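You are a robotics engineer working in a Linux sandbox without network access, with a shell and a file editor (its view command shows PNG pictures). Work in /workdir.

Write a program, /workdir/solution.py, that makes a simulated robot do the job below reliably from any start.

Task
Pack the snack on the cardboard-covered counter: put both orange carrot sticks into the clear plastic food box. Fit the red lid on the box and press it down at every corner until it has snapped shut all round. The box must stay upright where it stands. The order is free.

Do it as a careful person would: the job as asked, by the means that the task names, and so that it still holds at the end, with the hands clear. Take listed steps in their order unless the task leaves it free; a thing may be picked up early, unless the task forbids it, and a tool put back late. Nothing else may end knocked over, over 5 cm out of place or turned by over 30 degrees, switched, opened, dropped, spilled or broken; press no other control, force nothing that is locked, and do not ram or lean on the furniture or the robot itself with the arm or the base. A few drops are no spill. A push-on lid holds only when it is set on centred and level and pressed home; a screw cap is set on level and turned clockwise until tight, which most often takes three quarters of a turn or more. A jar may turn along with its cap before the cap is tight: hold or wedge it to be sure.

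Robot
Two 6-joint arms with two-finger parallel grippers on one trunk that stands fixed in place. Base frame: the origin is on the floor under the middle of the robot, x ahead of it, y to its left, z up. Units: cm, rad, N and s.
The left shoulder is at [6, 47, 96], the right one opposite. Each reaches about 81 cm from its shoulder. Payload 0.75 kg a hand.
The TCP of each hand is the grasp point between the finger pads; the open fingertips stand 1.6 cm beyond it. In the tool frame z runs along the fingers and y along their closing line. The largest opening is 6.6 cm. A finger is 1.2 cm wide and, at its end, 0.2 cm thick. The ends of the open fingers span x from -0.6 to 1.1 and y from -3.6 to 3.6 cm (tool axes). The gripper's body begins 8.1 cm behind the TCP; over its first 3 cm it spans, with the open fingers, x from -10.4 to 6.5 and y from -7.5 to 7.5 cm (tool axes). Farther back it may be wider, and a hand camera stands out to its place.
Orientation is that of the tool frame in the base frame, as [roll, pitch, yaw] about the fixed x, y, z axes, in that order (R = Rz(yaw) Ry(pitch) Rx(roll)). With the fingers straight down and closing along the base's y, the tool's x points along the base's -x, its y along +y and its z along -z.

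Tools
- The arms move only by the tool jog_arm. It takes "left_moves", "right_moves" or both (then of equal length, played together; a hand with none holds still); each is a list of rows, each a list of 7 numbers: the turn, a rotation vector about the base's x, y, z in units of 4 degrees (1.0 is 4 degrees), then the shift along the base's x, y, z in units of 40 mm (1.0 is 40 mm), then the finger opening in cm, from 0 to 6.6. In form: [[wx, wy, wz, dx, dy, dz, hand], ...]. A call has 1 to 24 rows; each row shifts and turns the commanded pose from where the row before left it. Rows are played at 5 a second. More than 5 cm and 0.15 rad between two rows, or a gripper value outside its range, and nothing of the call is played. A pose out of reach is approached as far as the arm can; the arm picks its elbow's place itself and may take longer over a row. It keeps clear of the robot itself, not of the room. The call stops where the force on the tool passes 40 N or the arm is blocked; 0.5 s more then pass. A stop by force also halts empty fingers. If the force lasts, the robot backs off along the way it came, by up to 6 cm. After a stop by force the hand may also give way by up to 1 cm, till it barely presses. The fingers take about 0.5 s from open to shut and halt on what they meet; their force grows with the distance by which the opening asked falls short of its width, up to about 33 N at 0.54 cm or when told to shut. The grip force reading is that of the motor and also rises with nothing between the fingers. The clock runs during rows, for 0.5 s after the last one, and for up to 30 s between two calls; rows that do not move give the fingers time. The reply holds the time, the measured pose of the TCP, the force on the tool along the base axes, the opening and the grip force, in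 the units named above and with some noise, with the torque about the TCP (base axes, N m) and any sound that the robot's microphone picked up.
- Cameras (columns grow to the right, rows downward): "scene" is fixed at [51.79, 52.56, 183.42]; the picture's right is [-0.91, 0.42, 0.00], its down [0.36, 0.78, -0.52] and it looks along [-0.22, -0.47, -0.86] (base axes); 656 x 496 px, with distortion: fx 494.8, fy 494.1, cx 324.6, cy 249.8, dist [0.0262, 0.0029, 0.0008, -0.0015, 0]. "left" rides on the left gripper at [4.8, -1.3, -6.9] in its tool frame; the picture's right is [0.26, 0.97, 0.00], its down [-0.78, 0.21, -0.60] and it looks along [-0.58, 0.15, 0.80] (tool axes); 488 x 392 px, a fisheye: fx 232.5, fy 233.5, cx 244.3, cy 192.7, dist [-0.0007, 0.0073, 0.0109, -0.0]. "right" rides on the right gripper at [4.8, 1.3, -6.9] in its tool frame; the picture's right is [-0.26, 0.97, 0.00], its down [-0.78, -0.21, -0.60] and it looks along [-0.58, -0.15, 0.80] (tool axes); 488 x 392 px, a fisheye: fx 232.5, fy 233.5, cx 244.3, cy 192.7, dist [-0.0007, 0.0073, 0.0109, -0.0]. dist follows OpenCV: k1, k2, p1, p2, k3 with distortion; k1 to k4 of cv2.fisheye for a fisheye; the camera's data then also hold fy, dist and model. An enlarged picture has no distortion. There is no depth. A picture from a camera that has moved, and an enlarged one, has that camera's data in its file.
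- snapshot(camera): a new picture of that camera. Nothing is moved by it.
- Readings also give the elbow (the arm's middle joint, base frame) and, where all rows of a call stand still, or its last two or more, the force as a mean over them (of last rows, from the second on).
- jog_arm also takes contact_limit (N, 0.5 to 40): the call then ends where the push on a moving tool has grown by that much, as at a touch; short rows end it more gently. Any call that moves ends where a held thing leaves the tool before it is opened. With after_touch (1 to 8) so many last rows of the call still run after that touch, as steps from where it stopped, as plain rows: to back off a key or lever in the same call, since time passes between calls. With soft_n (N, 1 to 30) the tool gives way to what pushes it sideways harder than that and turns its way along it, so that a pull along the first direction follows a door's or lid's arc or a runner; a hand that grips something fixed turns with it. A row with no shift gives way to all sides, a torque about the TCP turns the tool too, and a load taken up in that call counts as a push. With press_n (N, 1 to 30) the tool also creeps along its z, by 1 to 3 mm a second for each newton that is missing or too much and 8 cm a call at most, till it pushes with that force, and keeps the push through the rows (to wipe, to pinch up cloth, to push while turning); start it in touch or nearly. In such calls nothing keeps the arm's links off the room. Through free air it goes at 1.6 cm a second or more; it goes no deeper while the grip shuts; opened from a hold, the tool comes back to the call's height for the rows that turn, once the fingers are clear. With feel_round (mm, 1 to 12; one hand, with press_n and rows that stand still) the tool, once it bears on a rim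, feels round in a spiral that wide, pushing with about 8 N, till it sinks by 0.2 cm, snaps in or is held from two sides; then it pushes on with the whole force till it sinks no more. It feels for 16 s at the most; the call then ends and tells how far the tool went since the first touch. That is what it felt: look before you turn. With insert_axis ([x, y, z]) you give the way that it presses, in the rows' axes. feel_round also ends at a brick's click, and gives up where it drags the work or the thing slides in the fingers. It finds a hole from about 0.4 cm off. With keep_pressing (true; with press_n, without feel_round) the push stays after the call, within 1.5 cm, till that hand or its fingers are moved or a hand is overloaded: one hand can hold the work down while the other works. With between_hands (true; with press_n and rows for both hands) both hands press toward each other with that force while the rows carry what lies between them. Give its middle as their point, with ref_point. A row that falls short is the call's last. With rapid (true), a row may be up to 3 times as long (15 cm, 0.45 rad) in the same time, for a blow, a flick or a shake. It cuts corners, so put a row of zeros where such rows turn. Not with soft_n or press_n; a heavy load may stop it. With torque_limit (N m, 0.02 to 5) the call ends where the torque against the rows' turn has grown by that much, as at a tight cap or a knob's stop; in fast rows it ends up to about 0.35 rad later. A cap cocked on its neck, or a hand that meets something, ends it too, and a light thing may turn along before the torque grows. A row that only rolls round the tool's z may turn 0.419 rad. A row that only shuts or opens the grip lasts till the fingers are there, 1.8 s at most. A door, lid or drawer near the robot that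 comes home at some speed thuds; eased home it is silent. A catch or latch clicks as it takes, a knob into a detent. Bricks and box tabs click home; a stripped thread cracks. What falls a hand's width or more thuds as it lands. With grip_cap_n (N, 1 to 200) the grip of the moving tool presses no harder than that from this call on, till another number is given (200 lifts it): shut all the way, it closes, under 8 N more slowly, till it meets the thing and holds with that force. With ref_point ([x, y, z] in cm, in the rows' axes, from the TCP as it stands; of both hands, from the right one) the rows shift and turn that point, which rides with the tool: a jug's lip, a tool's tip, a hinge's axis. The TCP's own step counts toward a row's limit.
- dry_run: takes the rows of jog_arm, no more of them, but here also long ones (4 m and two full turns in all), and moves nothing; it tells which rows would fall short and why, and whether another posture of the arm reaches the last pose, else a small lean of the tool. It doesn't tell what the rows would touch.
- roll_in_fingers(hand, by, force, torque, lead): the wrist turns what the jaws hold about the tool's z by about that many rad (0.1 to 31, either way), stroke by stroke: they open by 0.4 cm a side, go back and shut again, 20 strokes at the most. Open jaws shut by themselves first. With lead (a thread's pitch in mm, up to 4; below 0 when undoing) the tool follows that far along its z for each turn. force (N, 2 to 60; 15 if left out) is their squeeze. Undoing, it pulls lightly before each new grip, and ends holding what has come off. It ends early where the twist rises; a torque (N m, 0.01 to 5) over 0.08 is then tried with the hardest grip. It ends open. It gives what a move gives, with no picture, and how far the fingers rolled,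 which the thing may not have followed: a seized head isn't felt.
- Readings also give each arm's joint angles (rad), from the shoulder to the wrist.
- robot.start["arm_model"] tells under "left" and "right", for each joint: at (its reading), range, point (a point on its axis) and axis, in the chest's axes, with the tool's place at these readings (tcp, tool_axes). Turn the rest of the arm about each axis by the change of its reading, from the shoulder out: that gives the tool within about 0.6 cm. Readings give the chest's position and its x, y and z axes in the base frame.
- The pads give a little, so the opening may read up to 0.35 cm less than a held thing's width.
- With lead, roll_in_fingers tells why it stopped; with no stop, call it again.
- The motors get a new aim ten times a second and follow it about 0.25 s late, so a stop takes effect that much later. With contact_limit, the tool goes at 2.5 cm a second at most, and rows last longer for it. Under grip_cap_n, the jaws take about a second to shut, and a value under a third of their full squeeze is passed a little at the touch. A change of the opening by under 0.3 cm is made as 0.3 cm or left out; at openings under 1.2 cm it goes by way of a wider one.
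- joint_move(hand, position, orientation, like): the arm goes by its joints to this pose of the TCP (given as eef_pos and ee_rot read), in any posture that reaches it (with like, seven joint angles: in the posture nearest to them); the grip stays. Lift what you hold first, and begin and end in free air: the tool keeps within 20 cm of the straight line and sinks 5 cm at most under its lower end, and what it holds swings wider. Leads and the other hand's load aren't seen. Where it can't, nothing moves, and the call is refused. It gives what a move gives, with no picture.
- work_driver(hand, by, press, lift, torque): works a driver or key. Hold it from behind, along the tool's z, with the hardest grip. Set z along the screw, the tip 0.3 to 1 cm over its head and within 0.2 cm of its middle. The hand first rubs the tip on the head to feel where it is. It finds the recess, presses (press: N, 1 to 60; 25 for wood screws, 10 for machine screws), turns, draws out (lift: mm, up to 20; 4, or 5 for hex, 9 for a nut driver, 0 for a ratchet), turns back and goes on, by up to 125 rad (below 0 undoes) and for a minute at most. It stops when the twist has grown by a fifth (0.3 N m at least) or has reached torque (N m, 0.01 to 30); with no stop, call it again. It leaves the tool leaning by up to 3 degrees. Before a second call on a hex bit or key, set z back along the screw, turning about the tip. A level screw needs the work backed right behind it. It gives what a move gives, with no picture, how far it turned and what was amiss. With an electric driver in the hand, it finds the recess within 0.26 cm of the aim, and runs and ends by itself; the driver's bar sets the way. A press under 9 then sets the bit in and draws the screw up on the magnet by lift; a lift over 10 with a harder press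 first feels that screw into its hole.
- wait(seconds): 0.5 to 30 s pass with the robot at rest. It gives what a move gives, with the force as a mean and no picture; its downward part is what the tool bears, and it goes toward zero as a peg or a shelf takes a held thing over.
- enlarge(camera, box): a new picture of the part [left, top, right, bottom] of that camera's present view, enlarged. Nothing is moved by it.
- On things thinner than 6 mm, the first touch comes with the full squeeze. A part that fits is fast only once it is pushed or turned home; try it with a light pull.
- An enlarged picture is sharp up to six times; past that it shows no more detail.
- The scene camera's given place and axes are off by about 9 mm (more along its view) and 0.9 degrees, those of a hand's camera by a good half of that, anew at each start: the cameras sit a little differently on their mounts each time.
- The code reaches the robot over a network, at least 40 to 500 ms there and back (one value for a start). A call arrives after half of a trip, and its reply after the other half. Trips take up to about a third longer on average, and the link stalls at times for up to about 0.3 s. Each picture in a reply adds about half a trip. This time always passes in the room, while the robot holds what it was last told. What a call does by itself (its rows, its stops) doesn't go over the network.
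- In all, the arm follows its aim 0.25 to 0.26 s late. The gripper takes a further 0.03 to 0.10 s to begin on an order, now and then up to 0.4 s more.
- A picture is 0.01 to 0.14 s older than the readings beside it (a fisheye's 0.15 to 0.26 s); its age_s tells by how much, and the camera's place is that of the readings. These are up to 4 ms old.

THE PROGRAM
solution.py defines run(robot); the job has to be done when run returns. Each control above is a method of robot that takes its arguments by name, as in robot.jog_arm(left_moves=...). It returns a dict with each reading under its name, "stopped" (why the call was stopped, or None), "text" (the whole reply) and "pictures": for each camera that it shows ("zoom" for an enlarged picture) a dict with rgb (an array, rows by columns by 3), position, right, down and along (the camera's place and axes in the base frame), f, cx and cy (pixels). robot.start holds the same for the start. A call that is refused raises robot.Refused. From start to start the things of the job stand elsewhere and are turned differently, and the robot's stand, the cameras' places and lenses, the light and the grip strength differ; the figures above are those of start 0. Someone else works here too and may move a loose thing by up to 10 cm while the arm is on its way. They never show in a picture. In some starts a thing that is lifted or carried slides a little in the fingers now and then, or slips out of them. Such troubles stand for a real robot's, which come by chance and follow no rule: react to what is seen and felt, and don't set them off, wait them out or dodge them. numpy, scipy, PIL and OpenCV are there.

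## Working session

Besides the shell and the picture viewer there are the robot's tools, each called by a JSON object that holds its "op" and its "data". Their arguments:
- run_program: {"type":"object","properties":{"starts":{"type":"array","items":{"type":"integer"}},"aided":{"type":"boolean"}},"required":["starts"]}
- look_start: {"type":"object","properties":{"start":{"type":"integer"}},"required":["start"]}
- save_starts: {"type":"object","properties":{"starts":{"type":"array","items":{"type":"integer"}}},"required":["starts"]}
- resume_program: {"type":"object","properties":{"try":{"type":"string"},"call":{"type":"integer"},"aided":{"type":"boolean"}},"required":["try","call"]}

Start 0 reads:
t: 0.0
left_eef_pos: [27.35, 22.58, 119.43]
left_ee_rot: [3.135, -0.007, 3.142]
left_force: [-0.8, -0.4, 0.1]
left_torque: [0.02, 0.02, 0.01]
left_opening: 6.6
left_finger_force: 0.0
left_joint angles: [0.852, -0.005, 0.0, 1.115, 0.0, 2.042, 0.852]
left_elbow: [9.81, 42.58, 125.99]
right_eef_pos: [30.05, -47.0, 115.81]
right_ee_rot: [-3.14, -0.007, -3.138]
right_force: [0.2, -0.2, 0.6]
right_torque: [-0.02, -0.04, -0.02]
right_opening: 6.6
right_finger_force: 0.1
right_joint angles: [0.002, -0.335, 0.0, 1.585, -0.002, 1.901, -0.003]
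right_elbow: [1.79, -47.0, 126.29]
chest position: [-0.01, -0.02, 96.01]
chest axes: [[1.0, 0.0, 0.0], [0.0, 1.0, 0.0], [0.0, 0.0, 1.0]]
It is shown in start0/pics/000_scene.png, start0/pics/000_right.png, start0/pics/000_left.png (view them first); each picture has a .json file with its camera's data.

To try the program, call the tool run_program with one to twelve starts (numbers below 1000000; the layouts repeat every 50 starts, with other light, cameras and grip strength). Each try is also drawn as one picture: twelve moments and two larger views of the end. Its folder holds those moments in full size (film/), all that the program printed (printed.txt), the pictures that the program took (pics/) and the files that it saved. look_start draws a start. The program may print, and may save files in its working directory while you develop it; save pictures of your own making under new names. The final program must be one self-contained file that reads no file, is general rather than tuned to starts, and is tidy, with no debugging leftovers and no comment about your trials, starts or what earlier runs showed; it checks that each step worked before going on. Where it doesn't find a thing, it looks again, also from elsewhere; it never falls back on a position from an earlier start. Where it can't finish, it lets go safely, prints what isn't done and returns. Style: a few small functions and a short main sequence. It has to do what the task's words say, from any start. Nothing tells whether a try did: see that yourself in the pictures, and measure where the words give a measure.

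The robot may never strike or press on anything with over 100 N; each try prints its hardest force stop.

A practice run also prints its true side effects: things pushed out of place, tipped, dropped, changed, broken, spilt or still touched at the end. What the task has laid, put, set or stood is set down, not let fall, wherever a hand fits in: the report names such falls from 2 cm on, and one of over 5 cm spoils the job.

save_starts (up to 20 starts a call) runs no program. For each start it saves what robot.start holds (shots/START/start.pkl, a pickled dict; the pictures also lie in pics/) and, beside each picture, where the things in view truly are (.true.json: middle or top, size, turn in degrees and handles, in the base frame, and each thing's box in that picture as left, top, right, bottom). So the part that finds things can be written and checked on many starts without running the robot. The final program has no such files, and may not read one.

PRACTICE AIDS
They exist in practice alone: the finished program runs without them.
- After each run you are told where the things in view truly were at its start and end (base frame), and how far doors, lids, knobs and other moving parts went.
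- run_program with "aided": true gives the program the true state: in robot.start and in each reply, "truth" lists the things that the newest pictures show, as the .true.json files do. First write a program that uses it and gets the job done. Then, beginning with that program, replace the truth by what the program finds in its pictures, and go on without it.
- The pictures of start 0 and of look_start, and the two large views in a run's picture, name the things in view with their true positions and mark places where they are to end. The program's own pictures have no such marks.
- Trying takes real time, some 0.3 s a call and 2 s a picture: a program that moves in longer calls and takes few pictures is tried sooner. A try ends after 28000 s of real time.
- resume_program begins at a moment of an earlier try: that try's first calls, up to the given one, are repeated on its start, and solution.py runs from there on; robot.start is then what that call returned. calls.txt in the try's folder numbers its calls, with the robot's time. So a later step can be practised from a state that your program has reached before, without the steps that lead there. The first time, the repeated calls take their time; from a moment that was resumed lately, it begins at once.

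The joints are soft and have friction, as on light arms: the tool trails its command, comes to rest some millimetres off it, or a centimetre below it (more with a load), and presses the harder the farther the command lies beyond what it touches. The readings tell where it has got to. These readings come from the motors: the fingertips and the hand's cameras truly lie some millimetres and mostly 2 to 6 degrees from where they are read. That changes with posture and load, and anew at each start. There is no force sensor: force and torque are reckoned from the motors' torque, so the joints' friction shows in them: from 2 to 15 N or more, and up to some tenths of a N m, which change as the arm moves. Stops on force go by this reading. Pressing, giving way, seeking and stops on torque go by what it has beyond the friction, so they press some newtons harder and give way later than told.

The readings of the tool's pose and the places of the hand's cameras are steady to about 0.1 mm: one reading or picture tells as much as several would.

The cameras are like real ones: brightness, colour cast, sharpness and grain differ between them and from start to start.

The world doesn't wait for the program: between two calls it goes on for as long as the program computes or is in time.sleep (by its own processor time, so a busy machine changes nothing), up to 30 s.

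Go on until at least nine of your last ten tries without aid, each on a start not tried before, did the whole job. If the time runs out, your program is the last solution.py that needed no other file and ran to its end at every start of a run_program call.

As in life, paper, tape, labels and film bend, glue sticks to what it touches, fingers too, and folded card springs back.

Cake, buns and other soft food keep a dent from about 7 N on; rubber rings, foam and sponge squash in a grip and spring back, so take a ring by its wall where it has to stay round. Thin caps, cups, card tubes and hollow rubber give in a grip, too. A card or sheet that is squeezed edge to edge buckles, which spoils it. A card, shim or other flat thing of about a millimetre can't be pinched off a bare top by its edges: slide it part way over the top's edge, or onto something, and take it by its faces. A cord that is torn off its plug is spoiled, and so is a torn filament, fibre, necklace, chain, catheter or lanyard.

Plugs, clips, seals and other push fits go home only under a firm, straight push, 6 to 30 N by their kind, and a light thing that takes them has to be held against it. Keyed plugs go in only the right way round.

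```bash
cd /workdir; ls -laR . | head -60; nproc; free -g; python3 -c "import cv2, scipy, numpy; print(cv2.__version__, scipy.__version__, numpy.__version__)"; python3 --version
```

```text
.:
total 16
drwxr-xr-x  4 agent agent 4096 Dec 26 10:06 .
drwxr-xr-x 22 root  root  4096 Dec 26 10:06 ..
drwxr-xr-x  2 agent agent 4096 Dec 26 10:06 pics
drwxr-xr-x  3 agent agent 4096 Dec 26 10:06 start0

./pics:
total 8
drwxr-xr-x 2 agent agent 4096 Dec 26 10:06 .
drwxr-xr-x 4 agent agent 4096 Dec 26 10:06 ..

./start0:
total 12
drwxr-xr-x 3 agent agent 4096 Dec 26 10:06 .
drwxr-xr-x 4 agent agent 4096 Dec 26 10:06 ..
drwxr-xr-x 2 agent agent 4096 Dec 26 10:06 pics

./start0/pics:
total 1004
drwxr-xr-x 2 agent agent   4096 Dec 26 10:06 .
drwxr-xr-x 3 agent agent   4096 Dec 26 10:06 ..
-rw-r--r-- 1 agent agent    268 Jan  1  1970 000_left.json
-rw-r--r-- 1 agent agent 288024 Jan  1  1970 000_left.png
-rw-r--r-- 1 agent agent    272 Jan  1  1970 000_right.json
-rw-r--r-- 1 agent agent 271108 Jan  1  1970 000_right.png
-rw-r--r-- 1 agent agent    273 Jan  1  1970 000_scene.json
-rw-r--r-- 1 agent agent 440815 Jan  1  1970 000_scene.png
2
               total        used        free      shared  buff/cache   available
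Mem:               3           0           3           0           0           3
Swap:              0           0           0
4.12.0 1.16.1 2.3.5
Python 3.13.15
```

View /workdir/start0/pics/000_scene.png

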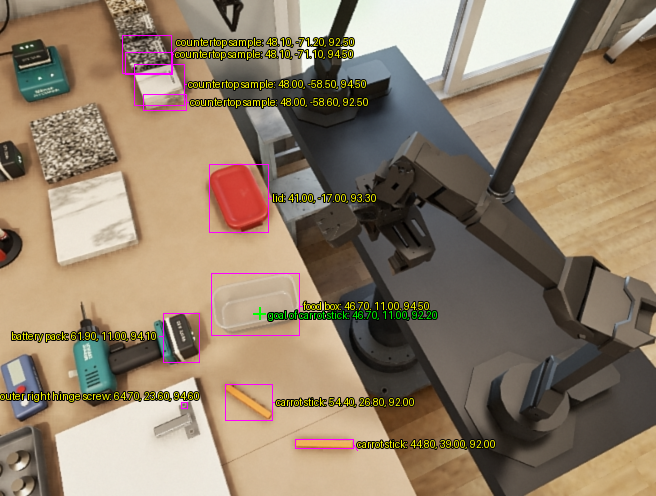

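View /workdir/start0/pics/000_right.png

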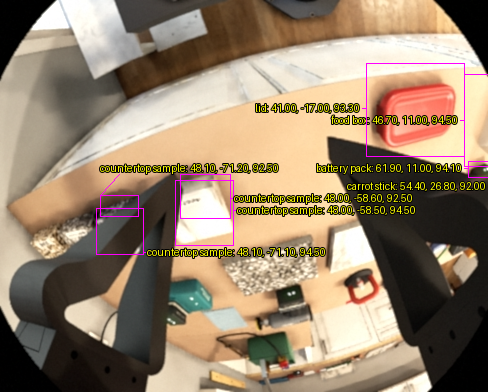

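View /workdir/start0/pics/000_left.png

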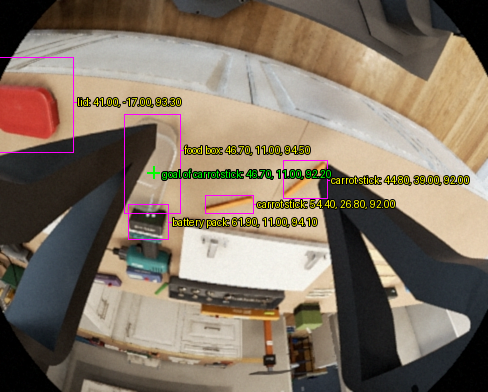

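{"op": "save_starts", "data": {"starts": [0,1,2,3,4,5,6,7,8,9,10,11,12,13,14,15,16,17,18,19]}}

```text
shots/0: start.pkl, pics/000_scene.true.json, pics/000_right.true.json, pics/000_left.true.json
shots/1: start.pkl, pics/000_scene.true.json, pics/000_right.true.json, pics/000_left.true.json
shots/2: start.pkl, pics/000_scene.true.json, pics/000_right.true.json, pics/000_left.true.json
shots/3: start.pkl, pics/000_scene.true.json, pics/000_right.true.json, pics/000_left.true.json
shots/4: start.pkl, pics/000_scene.true.json, pics/000_right.true.json, pics/000_left.true.json
shots/5: start.pkl, pics/000_scene.true.json, pics/000_right.true.json, pics/000_left.true.json
shots/6: start.pkl, pics/000_scene.true.json, pics/000_right.true.json, pics/000_left.true.json
shots/7: start.pkl, pics/000_scene.true.json, pics/000_right.true.json, pics/000_left.true.json
shots/8: start.pkl, pics/000_scene.true.json, pics/000_right.true.json, pics/000_left.true.json
shots/9: start.pkl, pics/000_scene.true.json, pics/000_right.true.json, pics/000_left.true.json
shots/10: start.pkl, pics/000_scene.true.json, pics/000_right.true.json, pics/000_left.true.json
shots/11: start.pkl, pics/000_scene.true.json, pics/000_right.true.json, pics/000_left.true.json
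shots/12: start.pkl, pics/000_scene.true.json, pics/000_right.true.json, pics/000_left.true.json
shots/13: start.pkl, pics/000_scene.true.json, pics/000_right.true.json, pics/000_left.true.json
shots/14: start.pkl, pics/000_scene.true.json, pics/000_right.true.json, pics/000_left.true.json
shots/15: start.pkl, pics/000_scene.true.json, pics/000_right.true.json, pics/000_left.true.json
shots/16: start.pkl, pics/000_scene.true.json, pics/000_right.true.json, pics/000_left.true.json
shots/17: start.pkl, pics/000_scene.true.json, pics/000_right.true.json, pics/000_left.true.json
shots/18: start.pkl, pics/000_scene.true.json, pics/000_right.true.json, pics/000_left.true.json
shots/19: start.pkl, pics/000_scene.true.json, pics/000_right.true.json, pics/000_left.true.json
```

```bash
cd /workdir; cat start0/pics/*.json; ls -R shots | head -40
```

```text
{"position": [22.64, 21.21, 126.33], "right": [-0.2555, 0.9668, 0.0087], "down": [0.78, 0.2007, 0.5928], "along": [0.5713, 0.1582, -0.8053], "f": 232.5, "cx": 244.3, "cy": 192.7, "fy": 233.5, "dist": [-0.0007, 0.0073, 0.0109, -0.0], "model": "fisheye", "age_s": 0.216}{"position": [25.39, -45.77, 122.76], "right": [0.2536, 0.9673, -0.0036], "down": [0.781, -0.2027, 0.5906], "along": [0.5706, -0.1526, -0.8069], "f": 232.5, "cx": 244.3, "cy": 192.7, "fy": 233.5, "dist": [-0.0007, 0.0073, 0.0109, -0.0], "model": "fisheye", "age_s": 0.204}{"position": [51.79, 52.56, 183.42], "right": [-0.9073, 0.4205, 0.0], "down": [0.3604, 0.7776, -0.5153], "along": [-0.2167, -0.4675, -0.857], "f": 494.8, "cx": 324.6, "cy": 249.8, "fy": 494.1, "dist": [0.0262, 0.0029, 0.0008, -0.0015, 0], "model": "radial", "age_s": 0.069}shots:
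0
1
10
11
12
13
14
15
16
17
18
19
2
3
4
5
6
7
8
9

shots/0:
pics
start.pkl

shots/0/pics:
000_left.json
000_left.png
000_left.true.json
000_right.json
000_right.png
000_right.true.json
000_scene.json
000_scene.png
000_scene.true.json

shots/1:
pics
start.pkl
```

{"op": "save_starts", "data": {"starts": [20,21,22,23,24,25,26,27,28,29,30,31,32,33,34,35,36,37,38,39]}}

```text
shots/20: start.pkl, pics/000_scene.true.json, pics/000_right.true.json, pics/000_left.true.json
shots/21: start.pkl, pics/000_scene.true.json, pics/000_right.true.json, pics/000_left.true.json
shots/22: start.pkl, pics/000_scene.true.json, pics/000_right.true.json, pics/000_left.true.json
shots/23: start.pkl, pics/000_scene.true.json, pics/000_right.true.json, pics/000_left.true.json
shots/24: start.pkl, pics/000_scene.true.json, pics/000_right.true.json, pics/000_left.true.json
shots/25: start.pkl, pics/000_scene.true.json, pics/000_right.true.json, pics/000_left.true.json
shots/26: start.pkl, pics/000_scene.true.json, pics/000_right.true.json, pics/000_left.true.json
shots/27: start.pkl, pics/000_scene.true.json, pics/000_right.true.json, pics/000_left.true.json
shots/28: start.pkl, pics/000_scene.true.json, pics/000_right.true.json, pics/000_left.true.json
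shots/29: start.pkl, pics/000_scene.true.json, pics/000_right.true.json, pics/000_left.true.json
shots/30: start.pkl, pics/000_scene.true.json, pics/000_right.true.json, pics/000_left.true.json
shots/31: start.pkl, pics/000_scene.true.json, pics/000_right.true.json, pics/000_left.true.json
shots/32: start.pkl, pics/000_scene.true.json, pics/000_right.true.json, pics/000_left.true.json
shots/33: start.pkl, pics/000_scene.true.json, pics/000_right.true.json, pics/000_left.true.json
shots/34: start.pkl, pics/000_scene.true.json, pics/000_right.true.json, pics/000_left.true.json
shots/35: start.pkl, pics/000_scene.true.json, pics/000_right.true.json, pics/000_left.true.json
shots/36: start.pkl, pics/000_scene.true.json, pics/000_right.true.json, pics/000_left.true.json
shots/37: start.pkl, pics/000_scene.true.json, pics/000_right.true.json, pics/000_left.true.json
shots/38: start.pkl, pics/000_scene.true.json, pics/000_right.true.json, pics/000_left.true.json
shots/39: start.pkl, pics/000_scene.true.json, pics/000_right.true.json, pics/000_left.true.json
```

```bash
cd /workdir; cat shots/0/pics/000_scene.true.json; echo; python3 -c "
import pickle
d=pickle.load(open('shots/0/start.pkl','rb'))
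for k,v in d.items():
    if k=='pictures':
        for c,p in v.items(): print(c,{a:(b if a!='rgb' else b.shape) for a,b in p.items()})
    else: print(k,':',v)
"
```

```text
{"time_s": 0.0, "things": [{"name": "carrot stick", "centre": [54.4, 26.8, 92.0], "size": [10.0, 1.2, 1.1], "yaw": 124.0, "tilt": 0, "foot_top_z": [91.5, 92.6], "box": [225, 384, 272, 420]}, {"name": "food box", "centre": [46.7, 11.0, 94.5], "size": [16.2, 9.0, 6.1], "yaw": -11.0, "tilt": 0, "foot_top_z": [91.5, 97.6], "box": [211, 273, 299, 335]}, {"name": "carrot stick", "centre": [44.8, 39.0, 92.0], "size": [10.0, 1.2, 1.1], "yaw": -25.0, "tilt": 0, "foot_top_z": [91.5, 92.6], "box": [295, 439, 353, 448]}, {"name": "countertop sample", "centre": [48.0, -58.5, 94.5], "size": [10.0, 10.0, 2.0], "yaw": -90.0, "tilt": 0, "foot_top_z": [93.5, 95.5], "box": [134, 64, 184, 105]}, {"name": "countertop sample", "centre": [48.0, -58.6, 92.5], "size": [10.0, 10.0, 2.0], "yaw": -92.0, "tilt": 0, "foot_top_z": [91.5, 93.5], "box": [143, 94, 186, 110]}, {"name": "countertop sample", "centre": [48.1, -71.1, 94.5], "size": [10.0, 10.0, 2.0], "yaw": -90.0, "tilt": 0, "foot_top_z": [93.5, 95.5], "box": [122, 35, 171, 73]}, {"name": "countertop sample", "centre": [48.1, -71.2, 92.5], "size": [10.0, 10.0, 2.0], "yaw": -87.0, "tilt": 0, "foot_top_z": [91.5, 93.5], "box": [125, 52, 172, 74]}, {"name": "lid", "centre": [41.0, -17.0, 93.3], "size": [17.0, 9.8, 1.7], "yaw": -90.0, "tilt": 0, "foot_top_z": [92.5, 94.2], "box": [209, 164, 268, 232]}, {"name": "battery pack", "centre": [61.9, 11.0, 94.1], "size": [7.4, 5.0, 4.2], "yaw": -90.0, "tilt": 90, "foot_top_z": [91.6, 96.6], "box": [163, 313, 199, 362]}, {"name": "outer right hinge screw", "centre": [64.7, 23.6, 94.6], "moves": "slides", "axis": [0.0, 0.0, -1.0],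 "now": 0.0, "shut_open": [0.0, 1.2], "box": [181, 402, 187, 408]}]}
stopped : None
text : t: 0.0
left_eef_pos: [27.35, 22.58, 119.43]
left_ee_rot: [3.135, -0.007, 3.142]
left_force: [-0.8, -0.4, 0.1]
left_torque: [0.02, 0.02, 0.01]
left_opening: 6.6
left_finger_force: 0.0
left_joint angles: [0.852, -0.005, 0.0, 1.115, 0.0, 2.042, 0.852]
left_elbow: [9.81, 42.58, 125.99]
right_eef_pos: [30.05, -47.0, 115.81]
right_ee_rot: [-3.14, -0.007, -3.138]
right_force: [0.2, -0.2, 0.6]
right_torque: [-0.02, -0.04, -0.02]
right_opening: 6.6
right_finger_force: 0.1
right_joint angles: [0.002, -0.335, 0.0, 1.585, -0.002, 1.901, -0.003]
right_elbow: [1.79, -47.0, 126.29]
chest position: [-0.01, -0.02, 96.01]
chest axes: [[1.0, 0.0, 0.0], [0.0, 1.0, 0.0], [0.0, 0.0, 1.0]]
t : 0.0
left_eef_pos : [27.35, 22.58, 119.43]
left_ee_rot : [3.135, -0.007, 3.142]
left_force : [-0.8, -0.4, 0.1]
left_torque : [0.02, 0.02, 0.01]
left_opening : 6.6
left_finger_force : 0.0
left_joint angles : [0.852, -0.005, 0.0, 1.115, 0.0, 2.042, 0.852]
left_elbow : [9.81, 42.58, 125.99]
right_eef_pos : [30.05, -47.0, 115.81]
right_ee_rot : [-3.14, -0.007, -3.138]
right_force : [0.2, -0.2, 0.6]
right_torque : [-0.02, -0.04, -0.02]
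right_opening : 6.6
right_finger_force : 0.1
right_joint angles : [0.002, -0.335, 0.0, 1.585, -0.002, 1.901, -0.003]
right_elbow : [1.79, -47.0, 126.29]
chest position : [-0.01, -0.02, 96.01]
chest axes : [[1.0, 0.0, 0.0], [0.0, 1.0, 0.0], [0.0, 0.0, 1.0]]
scene {'position': array([ 51.79,  52.56, 183.42]), 'right': array([-0.9073,  0.4205,  0.    ]), 'down': array([ 0.3604,  0.7776, -0.5153]), 'along': array([-0.2167, -0.4675, -0.857 ]), 'f': 494.8, 'cx': 324.6, 'cy': 249.8, 'fy': 494.1, 'dist': array([ 0.0262,  0.0029,  0.0008, -0.0015,  0.    ]), 'model': 'radial', 'age_s': 0.069, 'rgb': (496, 656, 3)}
right {'position': array([ 25.39, -45.77, 122.76]), 'right': array([ 0.2536,  0.9673, -0.0036]), 'down': array([ 0.781 , -0.2027,  0.5906]), 'along': array([ 0.5706, -0.1526, -0.8069]), 'f': 232.5, 'cx': 244.3, 'cy': 192.7, 'fy': 233.5, 'dist': array([-0.0007,  0.0073,  0.0109, -0.    ]), 'model': 'fisheye', 'age_s': 0.204, 'rgb': (392, 488, 3)}
left {'position': array([ 22.64,  21.21, 126.33]), 'right': array([-0.2555,  0.9668,  0.0087]), 'down': array([0.78  , 0.2007, 0.5928]), 'along': array([ 0.5713,  0.1582, -0.8053]), 'f': 232.5, 'cx': 244.3, 'cy': 192.7, 'fy': 233.5, 'dist': array([-0.0007,  0.0073,  0.0109, -0.    ]), 'model': 'fisheye', 'age_s': 0.216, 'rgb': (392, 488, 3)}
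arm_model : {'left': {'at': [0.8519, -0.00576, 0.0, 1.11457, 0.0007, 2.04256, 0.85155], 'range': [[-3.05433, 3.05433], [-1.81514, 1.22173], [0.0, 0.0], [0.03491, 3.10669], [-3.05433, 3.05433], [-1.8326, 2.19911], [-3.05433, 3.05433]], 'point': [[6.0, 47.0, -4.8], [6.0, 47.0, 0.0], [6.0, 47.0, 0.0], [9.81, 42.65, 30.03], [21.6, 29.18, 38.95], [27.49, 22.44, 43.41], [27.42, 22.51, 32.93]], 'axis': [[0.0, 0.0, -1.0], [0.7525, 0.6586, 0.0], [0.0, 0.0, 0.0], [0.7525, 0.6586, 0.0], [-0.5895, 0.6736, -0.4457], [0.7527, 0.6583, -0.0007], [0.007, -0.007, 1.0]], 'slides': [False, False, False, False, False, False, False], 'tcp': [27.36, 22.58, 23.43], 'tool_axes': [[-1.0, -0.0002, 0.0062], [-0.0001, 1.0, 0.007], [-0.0062, 0.007, -1.0]]}, 'right': {'at': [0.00122, -0.3351, 0.0, 1.58406, -0.0014, 1.90084, -0.00349], 'range': [[-3.05433, 3.05433], [-1.81514, 1.22173], [0.0, 0.0], [0.03491, 3.10669], [-3.05433, 3.05433], [-1.8326, 2.19911], [-3.05433, 3.05433]], 'point': [[6.0, -47.0, -4.81], [6.0, -47.0, 0.0], [6.0, -47.0, 0.0], [1.76, -47.0, 30.29], [20.73, -46.98, 36.62], [30.21, -46.97, 39.78], [30.13, -46.99, 29.31]], 'axis': [[0.0, 0.0, 1.0], [-0.0011, 1.0, 0.0], [0.0, 0.0, 0.0], [-0.0011, 1.0, 0.0], [0.9486, 0.0011, 0.3165], [-0.0007, 1.0, -0.0014], [-0.0081, -0.0014, -1.0]], 'slides': [False, False, False, False, False, False, False], 'tcp': [30.06, -47.0, 19.81], 'tool_axes': [[-1.0, -0.0034, 0.0073], [-0.0034, 1.0, -0.0013], [-0.0073, -0.0014, -1.0]]}}
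```

```bash
cd /workdir; cat > /tmp/l.py <<'E'
import json,pickle,glob
for s in range(40):
    th={}
    seen=[]
    for c in ('scene','left','right'):
        t=json.load(open(f'shots/{s}/pics/000_{c}.true.json'))['things']
        for x in t:
            if x['name'] in('lid','food box','carrot stick'):
                k=(x['name'],tuple(x['centre']))
                th.setdefault(k,[x,''])[1]+=c[0]
    d=pickle.load(open(f'shots/{s}/start.pkl','rb'))
    print(s,d['left_eef_pos'],d['right_eef_pos'],d['pictures']['scene']['position'],d['chest position'])
    for k,(x,c) in sorted(th.items()): print('    ',x['name'],x['centre'],x['size'],x['yaw'],x['tilt'],x['foot_top_z'],c)
E
python3 /tmp/l.py
```

```text
0 [27.35, 22.58, 119.43] [30.05, -47.0, 115.81] [ 51.79  52.56 183.42] [-0.01, -0.02, 96.01]
     carrot stick [44.8, 39.0, 92.0] [10.0, 1.2, 1.1] -25.0 0 [91.5, 92.6] slr
     carrot stick [54.4, 26.8, 92.0] [10.0, 1.2, 1.1] 124.0 0 [91.5, 92.6] slr
     food box [46.7, 11.0, 94.5] [16.2, 9.0, 6.1] -11.0 0 [91.5, 97.6] slr
     lid [41.0, -17.0, 93.3] [17.0, 9.8, 1.7] -90.0 0 [92.5, 94.2] slr
1 [26.88, 10.97, 116.23] [27.73, -8.59, 116.16] [ 72.17  30.93 173.31] [-0.02, 0.02, 96.03]
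     carrot stick [39.8, 17.6, 92.0] [10.0, 1.2, 1.1] 127.0 0 [91.5, 92.6] slr
     carrot stick [46.5, 24.6, 92.0] [10.0, 1.2, 1.1] -7.0 0 [91.5, 92.6] slr
     food box [41.2, -4.4, 94.5] [16.2, 9.0, 6.1] -169.0 0 [91.5, 97.6] slr
     lid [36.0, -27.0, 93.3] [17.0, 9.8, 1.7] -90.0 0 [92.5, 94.2] slr
2 [26.12, 12.63, 116.25] [25.57, -13.8, 116.24] [ 91.5    8.02 162.06] [0.01, -0.0, 96.01]
     carrot stick [32.9, 23.6, 92.0] [10.0, 1.2, 1.1] 142.0 0 [91.5, 92.6] slr
     carrot stick [47.3, 23.0, 92.0] [10.0, 1.2, 1.1] -162.0 0 [91.5, 92.6] slr
     food box [47.1, -8.4, 94.5] [16.2, 9.0, 6.1] 79.0 0 [91.5, 97.6] slr
     lid [36.0, -27.0, 93.3] [17.0, 9.8, 1.7] -90.0 0 [92.5, 94.2] slr
3 [26.93, 11.03, 116.2] [27.51, -9.23, 116.13] [100.94  39.47 189.32] [0.01, 0.0, 95.99]
     carrot stick [38.3, 16.5, 92.0] [10.0, 1.2, 1.1] -16.0 0 [91.5, 92.6] slr
     carrot stick [47.3, 17.2, 92.0] [10.0, 1.2, 1.1] -112.0 0 [91.5, 92.6] slr
     food box [46.3, -1.7, 94.5] [16.2, 9.0, 6.1] -55.0 0 [91.5, 97.6] slr
     lid [41.0, -22.0, 93.3] [17.0, 9.8, 1.7] -90.0 0 [92.5, 94.2] slr
4 [29.49, 19.77, 116.24] [30.03, -47.01, 115.83] [ 93.28  16.77 179.33] [0.0, 0.01, 96.0]
     carrot stick [34.8, 20.3, 92.0] [10.0, 1.2, 1.1] -178.0 0 [91.5, 92.6] slr
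     carrot stick [53.6, 32.0, 92.0] [10.0, 1.2, 1.1] 76.0 0 [91.5, 92.6] slr
     food box [41.0, 0.3, 94.5] [16.2, 9.0, 6.1] 151.0 0 [91.5, 97.6] slr
     lid [36.0, -22.0, 93.3] [17.0, 9.8, 1.7] -90.0 0 [92.5, 94.2] slr
5 [26.81, 11.1, 116.21] [26.91, -10.72, 116.24] [ 82.56  36.86 148.93] [0.01, -0.01, 95.99]
     carrot stick [35.5, 18.6, 92.0] [10.0, 1.2, 1.1] -1.0 0 [91.5, 92.6] slr
     carrot stick [35.7, 13.2, 92.0] [10.0, 1.2, 1.1] 36.0 0 [91.5, 92.6] slr
     food box [45.4, -2.3, 94.5] [16.2, 9.0, 6.1] 67.0 0 [91.5, 97.6] slr
     lid [36.0, -22.0, 93.3] [17.0, 9.8, 1.7] -90.0 0 [92.5, 94.2] slr
6 [27.22, 22.72, 116.34] [30.02, -47.04, 115.87] [-24.42  20.18 186.55] [0.0, -0.01, 96.0]
     carrot stick [27.0, 29.1, 92.0] [10.0, 1.2, 1.1] 86.0 0 [91.5, 92.6] slr
     carrot stick [31.9, 39.5, 92.0] [10.0, 1.2, 1.1] 66.0 0 [91.5, 92.6] slr
     food box [41.2, 7.4, 94.5] [16.2, 9.0, 6.1] 105.0 0 [91.5, 97.6] slr
     lid [31.0, -17.0, 93.3] [17.0, 9.8, 1.7] -90.0 0 [92.5, 94.2] slr
7 [26.1, 12.83, 116.21] [26.75, -11.27, 116.24] [ 71.13 -14.09 170.4 ] [0.01, -0.0, 95.99]
     carrot stick [32.0, 21.3, 92.0] [10.0, 1.2, 1.1] 82.0 0 [91.5, 92.6] slr
     carrot stick [37.9, 15.6, 92.0] [10.0, 1.2, 1.1] 123.0 0 [91.5, 92.6] slr
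     food box [37.6, -0.3, 94.5] [16.2, 9.0, 6.1] 92.0 0 [91.5, 97.6] slr
     lid [36.0, -22.0, 93.3] [17.0, 9.8, 1.7] -90.0 0 [92.5, 94.2] slr
8 [29.36, 19.92, 116.23] [30.05, -47.01, 115.87] [ 62.9   59.19 164.68] [-0.01, -0.01, 96.02]
     carrot stick [26.9, 31.1, 92.0] [10.0, 1.2, 1.1] 132.0 0 [91.5, 92.6] slr
     carrot stick [43.1, 30.5, 92.0] [10.0, 1.2, 1.1] -96.0 0 [91.5, 92.6] slr
     food box [37.7, 1.9, 94.5] [16.2, 9.0, 6.1] -136.0 0 [91.5, 97.6] slr
     lid [31.0, -17.0, 93.3] [17.0, 9.8, 1.7] -90.0 0 [92.5, 94.2] slr
9 [26.83, 11.14, 116.25] [27.54, -9.15, 116.2] [ 69.48  86.1  170.17] [0.0, -0.01, 96.0]
     carrot stick [36.6, 16.6, 92.0] [10.0, 1.2, 1.1] -153.0 0 [91.5, 92.6] slr
     carrot stick [45.3, 17.6, 92.0] [10.0, 1.2, 1.1] -89.0 0 [91.5, 92.6] slr
     food box [37.8, 2.3, 94.5] [16.2, 9.0, 6.1] 20.0 0 [91.5, 97.6] slr
     lid [36.0, -22.0, 93.3] [17.0, 9.8, 1.7] -90.0 0 [92.5, 94.2] slr
10 [27.11, 10.42, 116.16] [26.74, -11.28, 116.24] [ 96.32   7.5  152.08] [0.02, -0.0, 96.01]
     carrot stick [32.7, 19.2, 92.0] [10.0, 1.2, 1.1] -138.0 0 [91.5, 92.6] slr
     carrot stick [50.4, 14.7, 92.0] [10.0, 1.2, 1.1] -33.0 0 [91.5, 92.6] slr
     food box [40.8, -3.8, 94.5] [16.2, 9.0, 6.1] -88.0 0 [91.5, 97.6] slr
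     lid [36.0, -27.0, 93.3] [17.0, 9.8, 1.7] -90.0 0 [92.5, 94.2] slr
11 [29.61, 19.54, 116.31] [30.06, -47.07, 115.82] [ 58.54  51.01 173.22] [0.01, 0.01, 96.0]
     carrot stick [43.8, 24.2, 92.0] [10.0, 1.2, 1.1] 40.0 0 [91.5, 92.6] slr
     carrot stick [44.3, 31.7, 92.0] [10.0, 1.2, 1.1] 17.0 0 [91.5, 92.6] slr
     food box [40.2, -0.8, 94.5] [16.2, 9.0, 6.1] 89.0 0 [91.5, 97.6] slr
     lid [36.0, -22.0, 93.3] [17.0, 9.8, 1.7] -90.0 0 [92.5, 94.2] slr
12 [28.67, 20.85, 116.31] [30.06, -47.02, 115.84] [ 87.77  43.72 156.91] [0.0, 0.0, 96.0]
     carrot stick [28.5, 23.4, 92.0] [10.0, 1.2, 1.1] 20.0 0 [91.5, 92.6] slr
     carrot stick [43.0, 33.7, 92.0] [10.0, 1.2, 1.1] 159.0 0 [91.5, 92.6] slr
     food box [35.2, 5.0, 94.5] [16.2, 9.0, 6.1] 26.0 0 [91.5, 97.6] slr
     lid [31.0, -17.0, 93.3] [17.0, 9.8, 1.7] -90.0 0 [92.5, 94.2] slr
13 [27.81, 8.44, 116.13] [26.21, -12.46, 116.27] [ 80.57  50.22 155.98] [-0.0, -0.01, 96.0]
     carrot stick [44.2, 24.9, 92.0] [10.0, 1.2, 1.1] 99.0 0 [91.5, 92.6] slr
     carrot stick [45.1, 15.4, 92.0] [10.0, 1.2, 1.1] 32.0 0 [91.5, 92.6] slr
     food box [47.5, -9.7, 94.5] [16.2, 9.0, 6.1] -20.0 0 [91.5, 97.6] slr
     lid [41.0, -27.0, 93.3] [17.0, 9.8, 1.7] -90.0 0 [92.5, 94.2] slr
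14 [30.88, 17.47, 116.21] [27.64, -8.98, 116.14] [ 95.33  -0.67 152.  ] [0.01, 0.02, 96.0]
     carrot stick [36.4, 17.3, 92.0] [10.0, 1.2, 1.1] 171.0 0 [91.5, 92.6] slr
     carrot stick [45.1, 25.3, 92.0] [10.0, 1.2, 1.1] -71.0 0 [91.5, 92.6] slr
     food box [35.4, 0.8, 94.5] [16.2, 9.0, 6.1] -156.0 0 [91.5, 97.6] slr
     lid [31.0, -17.0, 93.3] [17.0, 9.8, 1.7] -90.0 0 [92.5, 94.2] slr
15 [25.48, 13.99, 116.28] [30.05, -47.01, 115.81] [ 72.53  41.83 158.81] [-0.0, 0.01, 96.0]
     carrot stick [26.7, 19.7, 92.0] [10.0, 1.2, 1.1] 76.0 0 [91.5, 92.6] slr
     carrot stick [43.7, 18.6, 92.0] [10.0, 1.2, 1.1] 54.0 0 [91.5, 92.6] slr
     food box [42.1, 1.2, 94.5] [16.2, 9.0, 6.1] 85.0 0 [91.5, 97.6] slr
     lid [31.0, -22.0, 93.3] [17.0, 9.8, 1.7] -90.0 0 [92.5, 94.2] slr
16 [26.54, 11.83, 116.23] [30.27, -18.46, 116.23] [ 94.08  12.13 151.49] [-0.01, 0.01, 95.99]
     carrot stick [35.6, 29.6, 92.0] [10.0, 1.2, 1.1] 42.0 0 [91.5, 92.6] slr
     carrot stick [41.3, 4.7, 92.0] [10.0, 1.2, 1.1] -65.0 0 [91.5, 92.6] slr
     food box [33.5, -7.8, 94.5] [16.2, 9.0, 6.1] -168.0 0 [91.5, 97.6] slr
     lid [31.0, -27.0, 93.3] [17.0, 9.8, 1.7] -90.0 0 [92.5, 94.2] slr
17 [30.25, 18.52, 116.27] [30.07, -46.95, 115.81] [ 85.17 -41.08 168.27] [0.02, 0.02, 96.01]
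     carrot stick [30.2, 16.5, 92.0] [10.0, 1.2, 1.1] -93.0 0 [91.5, 92.6] slr
     carrot stick [42.3, 24.1, 92.0] [10.0, 1.2, 1.1] -54.0 0 [91.5, 92.6] slr
     food box [41.6, 6.5, 94.5] [16.2, 9.0, 6.1] 96.0 0 [91.5, 97.6] slr
     lid [31.0, -17.0, 93.3] [17.0, 9.8, 1.7] -90.0 0 [92.5, 94.2] slr
18 [26.13, 12.8, 116.2] [27.14, -10.3, 116.23] [ 68.58  39.91 172.33] [0.01, 0.0, 96.01]
     carrot stick [40.5, 29.0, 92.0] [10.0, 1.2, 1.1] -76.0 0 [91.5, 92.6] slr
     carrot stick [44.8, 18.3, 92.0] [10.0, 1.2, 1.1] 168.0 0 [91.5, 92.6] slr
     food box [33.5, -3.0, 94.5] [16.2, 9.0, 6.1] 139.0 0 [91.5, 97.6] slr
     lid [31.0, -22.0, 93.3] [17.0, 9.8, 1.7] -90.0 0 [92.5, 94.2] slr
19 [28.75, 20.74, 116.33] [30.07, -47.01, 115.76] [ 72.85  25.69 184.58] [-0.02, -0.01, 95.99]
     carrot stick [33.2, 34.9, 92.0] [10.0, 1.2, 1.1] 64.0 0 [91.5, 92.6] slr
     carrot stick [37.7, 16.8, 92.0] [10.0, 1.2, 1.1] -178.0 0 [91.5, 92.6] slr
     food box [38.7, 1.9, 94.5] [16.2, 9.0, 6.1] 14.0 0 [91.5, 97.6] slr
     lid [31.0, -17.0, 93.3] [17.0, 9.8, 1.7] -90.0 0 [92.5, 94.2] slr
20 [25.64, 13.65, 116.18] [27.44, -9.4, 116.18] [ 96.76  47.96 194.02] [0.01, 0.01, 96.0]
     carrot stick [37.6, 23.6, 92.0] [10.0, 1.2, 1.1] -72.0 0 [91.5, 92.6] slr
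     carrot stick [46.9, 25.9, 92.0] [10.0, 1.2, 1.1] -146.0 0 [91.5, 92.6] slr
     food box [45.3, 4.3, 94.5] [16.2, 9.0, 6.1] -123.0 0 [91.5, 97.6] slr
     lid [36.0, -22.0, 93.3] [17.0, 9.8, 1.7] -90.0 0 [92.5, 94.2] slr
21 [26.04, 12.96, 116.24] [30.05, -46.97, 115.8] [ 36.73 -72.89 170.76] [-0.01, -0.0, 95.98]
     carrot stick [36.8, 17.0, 92.0] [10.0, 1.2, 1.1] -79.0 0 [91.5, 92.6] slr
     carrot stick [44.9, 22.3, 92.0] [10.0, 1.2, 1.1] -129.0 0 [91.5, 92.6] slr
     food box [39.2, 2.8, 94.5] [16.2, 9.0, 6.1] -27.0 0 [91.5, 97.6] slr
     lid [36.0, -22.0, 93.3] [17.0, 9.8, 1.7] -90.0 0 [92.5, 94.2] slr
22 [30.36, 18.38, 116.32] [27.9, -8.17, 116.13] [ 80.29  43.82 168.96] [-0.03, 0.0, 96.0]
     carrot stick [51.0, 10.6, 92.0] [10.0, 1.2, 1.1] -20.0 0 [91.5, 92.6] slr
     carrot stick [54.7, 32.1, 92.0] [10.0, 1.2, 1.1] 29.0 0 [91.5, 92.6] slr
     food box [43.9, -2.2, 94.5] [16.2, 9.0, 6.1] 45.0 0 [91.5, 97.6] slr
     lid [41.0, -22.0, 93.3] [17.0, 9.8, 1.7] -90.0 0 [92.5, 94.2] slr
23 [29.94, 19.05, 116.26] [30.06, -47.01, 115.82] [ 87.24 -53.39 154.7 ] [0.01, 0.0, 96.0]
     carrot stick [29.3, 17.3, 92.0] [10.0, 1.2, 1.1] 17.0 0 [91.5, 92.6] slr
     carrot stick [38.4, 26.2, 92.0] [10.0, 1.2, 1.1] -125.0 0 [91.5, 92.6] slr
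     food box [36.9, 4.5, 94.5] [16.2, 9.0, 6.1] -42.0 0 [91.5, 97.6] slr
     lid [31.0, -22.0, 93.3] [17.0, 9.8, 1.7] -90.0 0 [92.5, 94.2] slr
24 [27.43, 22.48, 116.34] [30.01, -47.01, 115.84] [ 95.3  -23.88 157.53] [-0.01, 0.01, 96.01]
     carrot stick [27.5, 21.9, 92.0] [10.0, 1.2, 1.1] 86.0 0 [91.5, 92.6] slr
     carrot stick [35.0, 24.3, 92.0] [10.0, 1.2, 1.1] -121.0 0 [91.5, 92.6] slr
     food box [33.1, 7.5, 94.5] [16.2, 9.0, 6.1] -32.0 0 [91.5, 97.6] slr
     lid [31.0, -17.0, 93.3] [17.0, 9.8, 1.7] -90.0 0 [92.5, 94.2] slr
25 [29.32, 19.88, 116.24] [30.06, -47.03, 115.79] [102.32 -84.31 181.16] [-0.02, -0.01, 96.0]
     carrot stick [46.8, 28.6, 92.0] [10.0, 1.2, 1.1] -152.0 0 [91.5, 92.6] slr
     carrot stick [52.1, 22.2, 92.0] [10.0, 1.2, 1.1] -13.0 0 [91.5, 92.6] slr
     food box [43.1, 9.7, 94.5] [16.2, 9.0, 6.1] -19.0 0 [91.5, 97.6] slr
     lid [41.0, -17.0, 93.3] [17.0, 9.8, 1.7] -90.0 0 [92.5, 94.2] slr
26 [26.9, 11.06, 116.19] [27.23, -10.07, 116.18] [ 73.04 -45.13 159.74] [0.01, -0.01, 96.0]
     carrot stick [36.8, 14.4, 92.0] [10.0, 1.2, 1.1] 46.0 0 [91.5, 92.6] slr
     carrot stick [39.1, 27.6, 92.0] [10.0, 1.2, 1.1] -116.0 0 [91.5, 92.6] slr
     food box [44.5, -3.7, 94.5] [16.2, 9.0, 6.1] -177.0 0 [91.5, 97.6] slr
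     lid [36.0, -22.0, 93.3] [17.0, 9.8, 1.7] -90.0 0 [92.5, 94.2] slr
27 [27.71, 8.78, 116.23] [26.57, -11.72, 116.24] [ 70.    35.61 173.8 ] [0.0, 0.02, 96.0]
     carrot stick [47.3, 24.0, 92.0] [10.0, 1.2, 1.1] 85.0 0 [91.5, 92.6] slr
     carrot stick [50.7, 9.7, 92.0] [10.0, 1.2, 1.1] -35.0 0 [91.5, 92.6] slr
     food box [48.0, -3.7, 94.5] [16.2, 9.0, 6.1] -95.0 0 [91.5, 97.6] slr
     lid [36.0, -27.0, 93.3] [17.0, 9.8, 1.7] -90.0 0 [92.5, 94.2] slr
28 [28.23, 21.41, 116.28] [30.1, -46.96, 115.79] [ 65.29  41.39 180.57] [-0.0, -0.0, 95.99]
     carrot stick [30.0, 31.4, 92.0] [10.0, 1.2, 1.1] -75.0 0 [91.5, 92.6] slr
     carrot stick [40.0, 36.6, 92.0] [10.0, 1.2, 1.1] -159.0 0 [91.5, 92.6] slr
     food box [37.1, 0.8, 94.5] [16.2, 9.0, 6.1] -167.0 0 [91.5, 97.6] slr
     lid [31.0, -17.0, 93.3] [17.0, 9.8, 1.7] -90.0 0 [92.5, 94.2] slr
29 [27.74, 8.68, 116.21] [27.22, -10.02, 116.18] [ 86.01  51.   197.21] [-0.01, -0.0, 95.98]
     carrot stick [32.0, 15.8, 92.0] [10.0, 1.2, 1.1] 53.0 0 [91.5, 92.6] slr
     carrot stick [50.9, 18.2, 92.0] [10.0, 1.2, 1.1] -71.0 0 [91.5, 92.6] slr
     food box [38.4, -3.8, 94.5] [16.2, 9.0, 6.1] 25.0 0 [91.5, 97.6] slr
     lid [36.0, -27.0, 93.3] [17.0, 9.8, 1.7] -90.0 0 [92.5, 94.2] slr
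30 [29.34, 19.96, 116.24] [27.04, -10.46, 116.17] [ 89.87 -38.79 155.98] [-0.01, 0.0, 96.0]
     carrot stick [42.6, 34.2, 92.0] [10.0, 1.2, 1.1] 143.0 0 [91.5, 92.6] slr
     carrot stick [51.4, 17.1, 92.0] [10.0, 1.2, 1.1] 1.0 0 [91.5, 92.6] slr
     food box [43.0, 0.3, 94.5] [16.2, 9.0, 6.1] 122.0 0 [91.5, 97.6] slr
     lid [41.0, -22.0, 93.3] [17.0, 9.8, 1.7] -90.0 0 [92.5, 94.2] slr
31 [31.38, 27.77, 116.36] [30.02, -47.01, 115.85] [ 86.29 -27.25 181.2 ] [0.01, -0.01, 96.0]
     carrot stick [37.2, 28.3, 92.0] [10.0, 1.2, 1.1] -15.0 0 [91.5, 92.6] slr
     carrot stick [42.6, 37.4, 92.0] [10.0, 1.2, 1.1] -114.0 0 [91.5, 92.6] slr
     food box [38.6, 2.1, 94.5] [16.2, 9.0, 6.1] -9.0 0 [91.5, 97.6] slr
     lid [36.0, -17.0, 93.3] [17.0, 9.8, 1.7] -90.0 0 [92.5, 94.2] slr
32 [27.07, 10.54, 116.15] [30.06, -47.0, 115.77] [ 69.65 -64.13 173.59] [0.0, 0.0, 96.02]
     carrot stick [52.4, 28.3, 92.0] [10.0, 1.2, 1.1] 174.0 0 [91.5, 92.6] slr
     carrot stick [52.5, 16.7, 92.0] [10.0, 1.2, 1.1] -109.0 0 [91.5, 92.6] slr
     food box [42.9, -1.7, 94.5] [16.2, 9.0, 6.1] -135.0 0 [91.5, 97.6] slr
     lid [41.0, -22.0, 93.3] [17.0, 9.8, 1.7] -90.0 0 [92.5, 94.2] slr
33 [26.25, 12.41, 116.18] [26.58, -11.66, 116.22] [ 64.75  59.95 152.97] [0.0, 0.0, 96.0]
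     carrot stick [34.9, 24.3, 92.0] [10.0, 1.2, 1.1] 77.0 0 [91.5, 92.6] slr
     carrot stick [45.8, 19.5, 92.0] [10.0, 1.2, 1.1] 155.0 0 [91.5, 92.6] slr
     food box [48.0, -2.3, 94.5] [16.2, 9.0, 6.1] -85.0 0 [91.5, 97.6] slr
     lid [36.0, -22.0, 93.3] [17.0, 9.8, 1.7] -90.0 0 [92.5, 94.2] slr
34 [25.8, 13.28, 116.19] [26.44, -11.91, 116.19] [ 58.1   34.7  174.09] [0.0, 0.01, 95.99]
     carrot stick [33.9, 19.7, 92.0] [10.0, 1.2, 1.1] -62.0 0 [91.5, 92.6] slr
     carrot stick [49.0, 16.4, 92.0] [10.0, 1.2, 1.1] 13.0 0 [91.5, 92.6] slr
     food box [40.7, -0.2, 94.5] [16.2, 9.0, 6.1] 83.0 0 [91.5, 97.6] slr
     lid [36.0, -22.0, 93.3] [17.0, 9.8, 1.7] -90.0 0 [92.5, 94.2] slr
35 [27.9, 21.95, 116.3] [30.05, -46.99, 115.83] [ 92.56   6.69 182.  ] [0.02, 0.02, 96.01]
     carrot stick [39.5, 30.0, 92.0] [10.0, 1.2, 1.1] 120.0 0 [91.5, 92.6] slr
     carrot stick [59.3, 26.2, 92.0] [10.0, 1.2, 1.1] 88.0 0 [91.5, 92.6] slr
     food box [45.2, 9.5, 94.5] [16.2, 9.0, 6.1] -84.0 0 [91.5, 97.6] slr
     lid [41.0, -17.0, 93.3] [17.0, 9.8, 1.7] -90.0 0 [92.5, 94.2] slr
36 [25.31, 14.25, 116.21] [27.53, -9.17, 116.22] [ 70.89 -37.51 165.3 ] [0.01, 0.01, 96.01]
     carrot stick [35.5, 12.6, 92.0] [10.0, 1.2, 1.1] -17.0 0 [91.5, 92.6] slr
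     carrot stick [37.4, 27.9, 92.0] [10.0, 1.2, 1.1] 71.0 0 [91.5, 92.6] slr
     food box [40.8, -2.9, 94.5] [16.2, 9.0, 6.1] -49.0 0 [91.5, 97.6] slr
     lid [36.0, -22.0, 93.3] [17.0, 9.8, 1.7] -90.0 0 [92.5, 94.2] slr
37 [26.29, 12.27, 116.25] [30.07, -47.02, 115.81] [ 91.74  31.34 163.27] [-0.01, 0.0, 96.0]
     carrot stick [43.7, 31.2, 92.0] [10.0, 1.2, 1.1] 160.0 0 [91.5, 92.6] slr
     carrot stick [45.7, 16.9, 92.0] [10.0, 1.2, 1.1] -76.0 0 [91.5, 92.6] slr
     food box [40.6, -1.1, 94.5] [16.2, 9.0, 6.1] -146.0 0 [91.5, 97.6] slr
     lid [36.0, -22.0, 93.3] [17.0, 9.8, 1.7] -90.0 0 [92.5, 94.2] slr
38 [30.01, 18.88, 116.17] [30.08, -47.02, 115.79] [ 87.55  80.69 172.85] [-0.0, 0.0, 96.01]
     carrot stick [34.9, 16.8, 92.0] [10.0, 1.2, 1.1] 86.0 0 [91.5, 92.6] slr
     carrot stick [47.8, 25.5, 92.0] [10.0, 1.2, 1.1] 149.0 0 [91.5, 92.6] slr
     food box [39.6, 0.6, 94.5] [16.2, 9.0, 6.1] 38.0 0 [91.5, 97.6] slr
     lid [36.0, -22.0, 93.3] [17.0, 9.8, 1.7] -90.0 0 [92.5, 94.2] slr
39 [30.99, 17.24, 116.18] [30.05, -46.96, 115.82] [ 77.91 -70.85 156.62] [-0.01, 0.01, 95.98]
     carrot stick [45.0, 31.4, 92.0] [10.0, 1.2, 1.1] 100.0 0 [91.5, 92.6] slr
     carrot stick [46.2, 19.9, 92.0] [10.0, 1.2, 1.1] 6.0 0 [91.5, 92.6] slr
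     food box [44.9, 3.4, 94.5] [16.2, 9.0, 6.1] 163.0 0 [91.5, 97.6] slr
     lid [41.0, -22.0, 93.3] [17.0, 9.8, 1.7] -90.0 0 [92.5, 94.2] slr
```

```bash
cd /workdir; mkdir -p v; python3 -c "
import cv2,numpy as np
for b in range(0,40,6):
    ims=[]
    for s in range(b,b+6):
        im=cv2.imread(f'shots/{s}/pics/000_scene.png') if s<40 else np.zeros((496,656,3),np.uint8)
        im=cv2.resize(im,(656,496)); cv2.putText(im,str(s),(5,25),0,1,(0,255,255),2); ims.append(im)
    cv2.imwrite(f'v/m{b}.png',np.vstack([np.hstack(ims[:3]),np.hstack(ims[3:])]))
"
```

```text
(no output)
```

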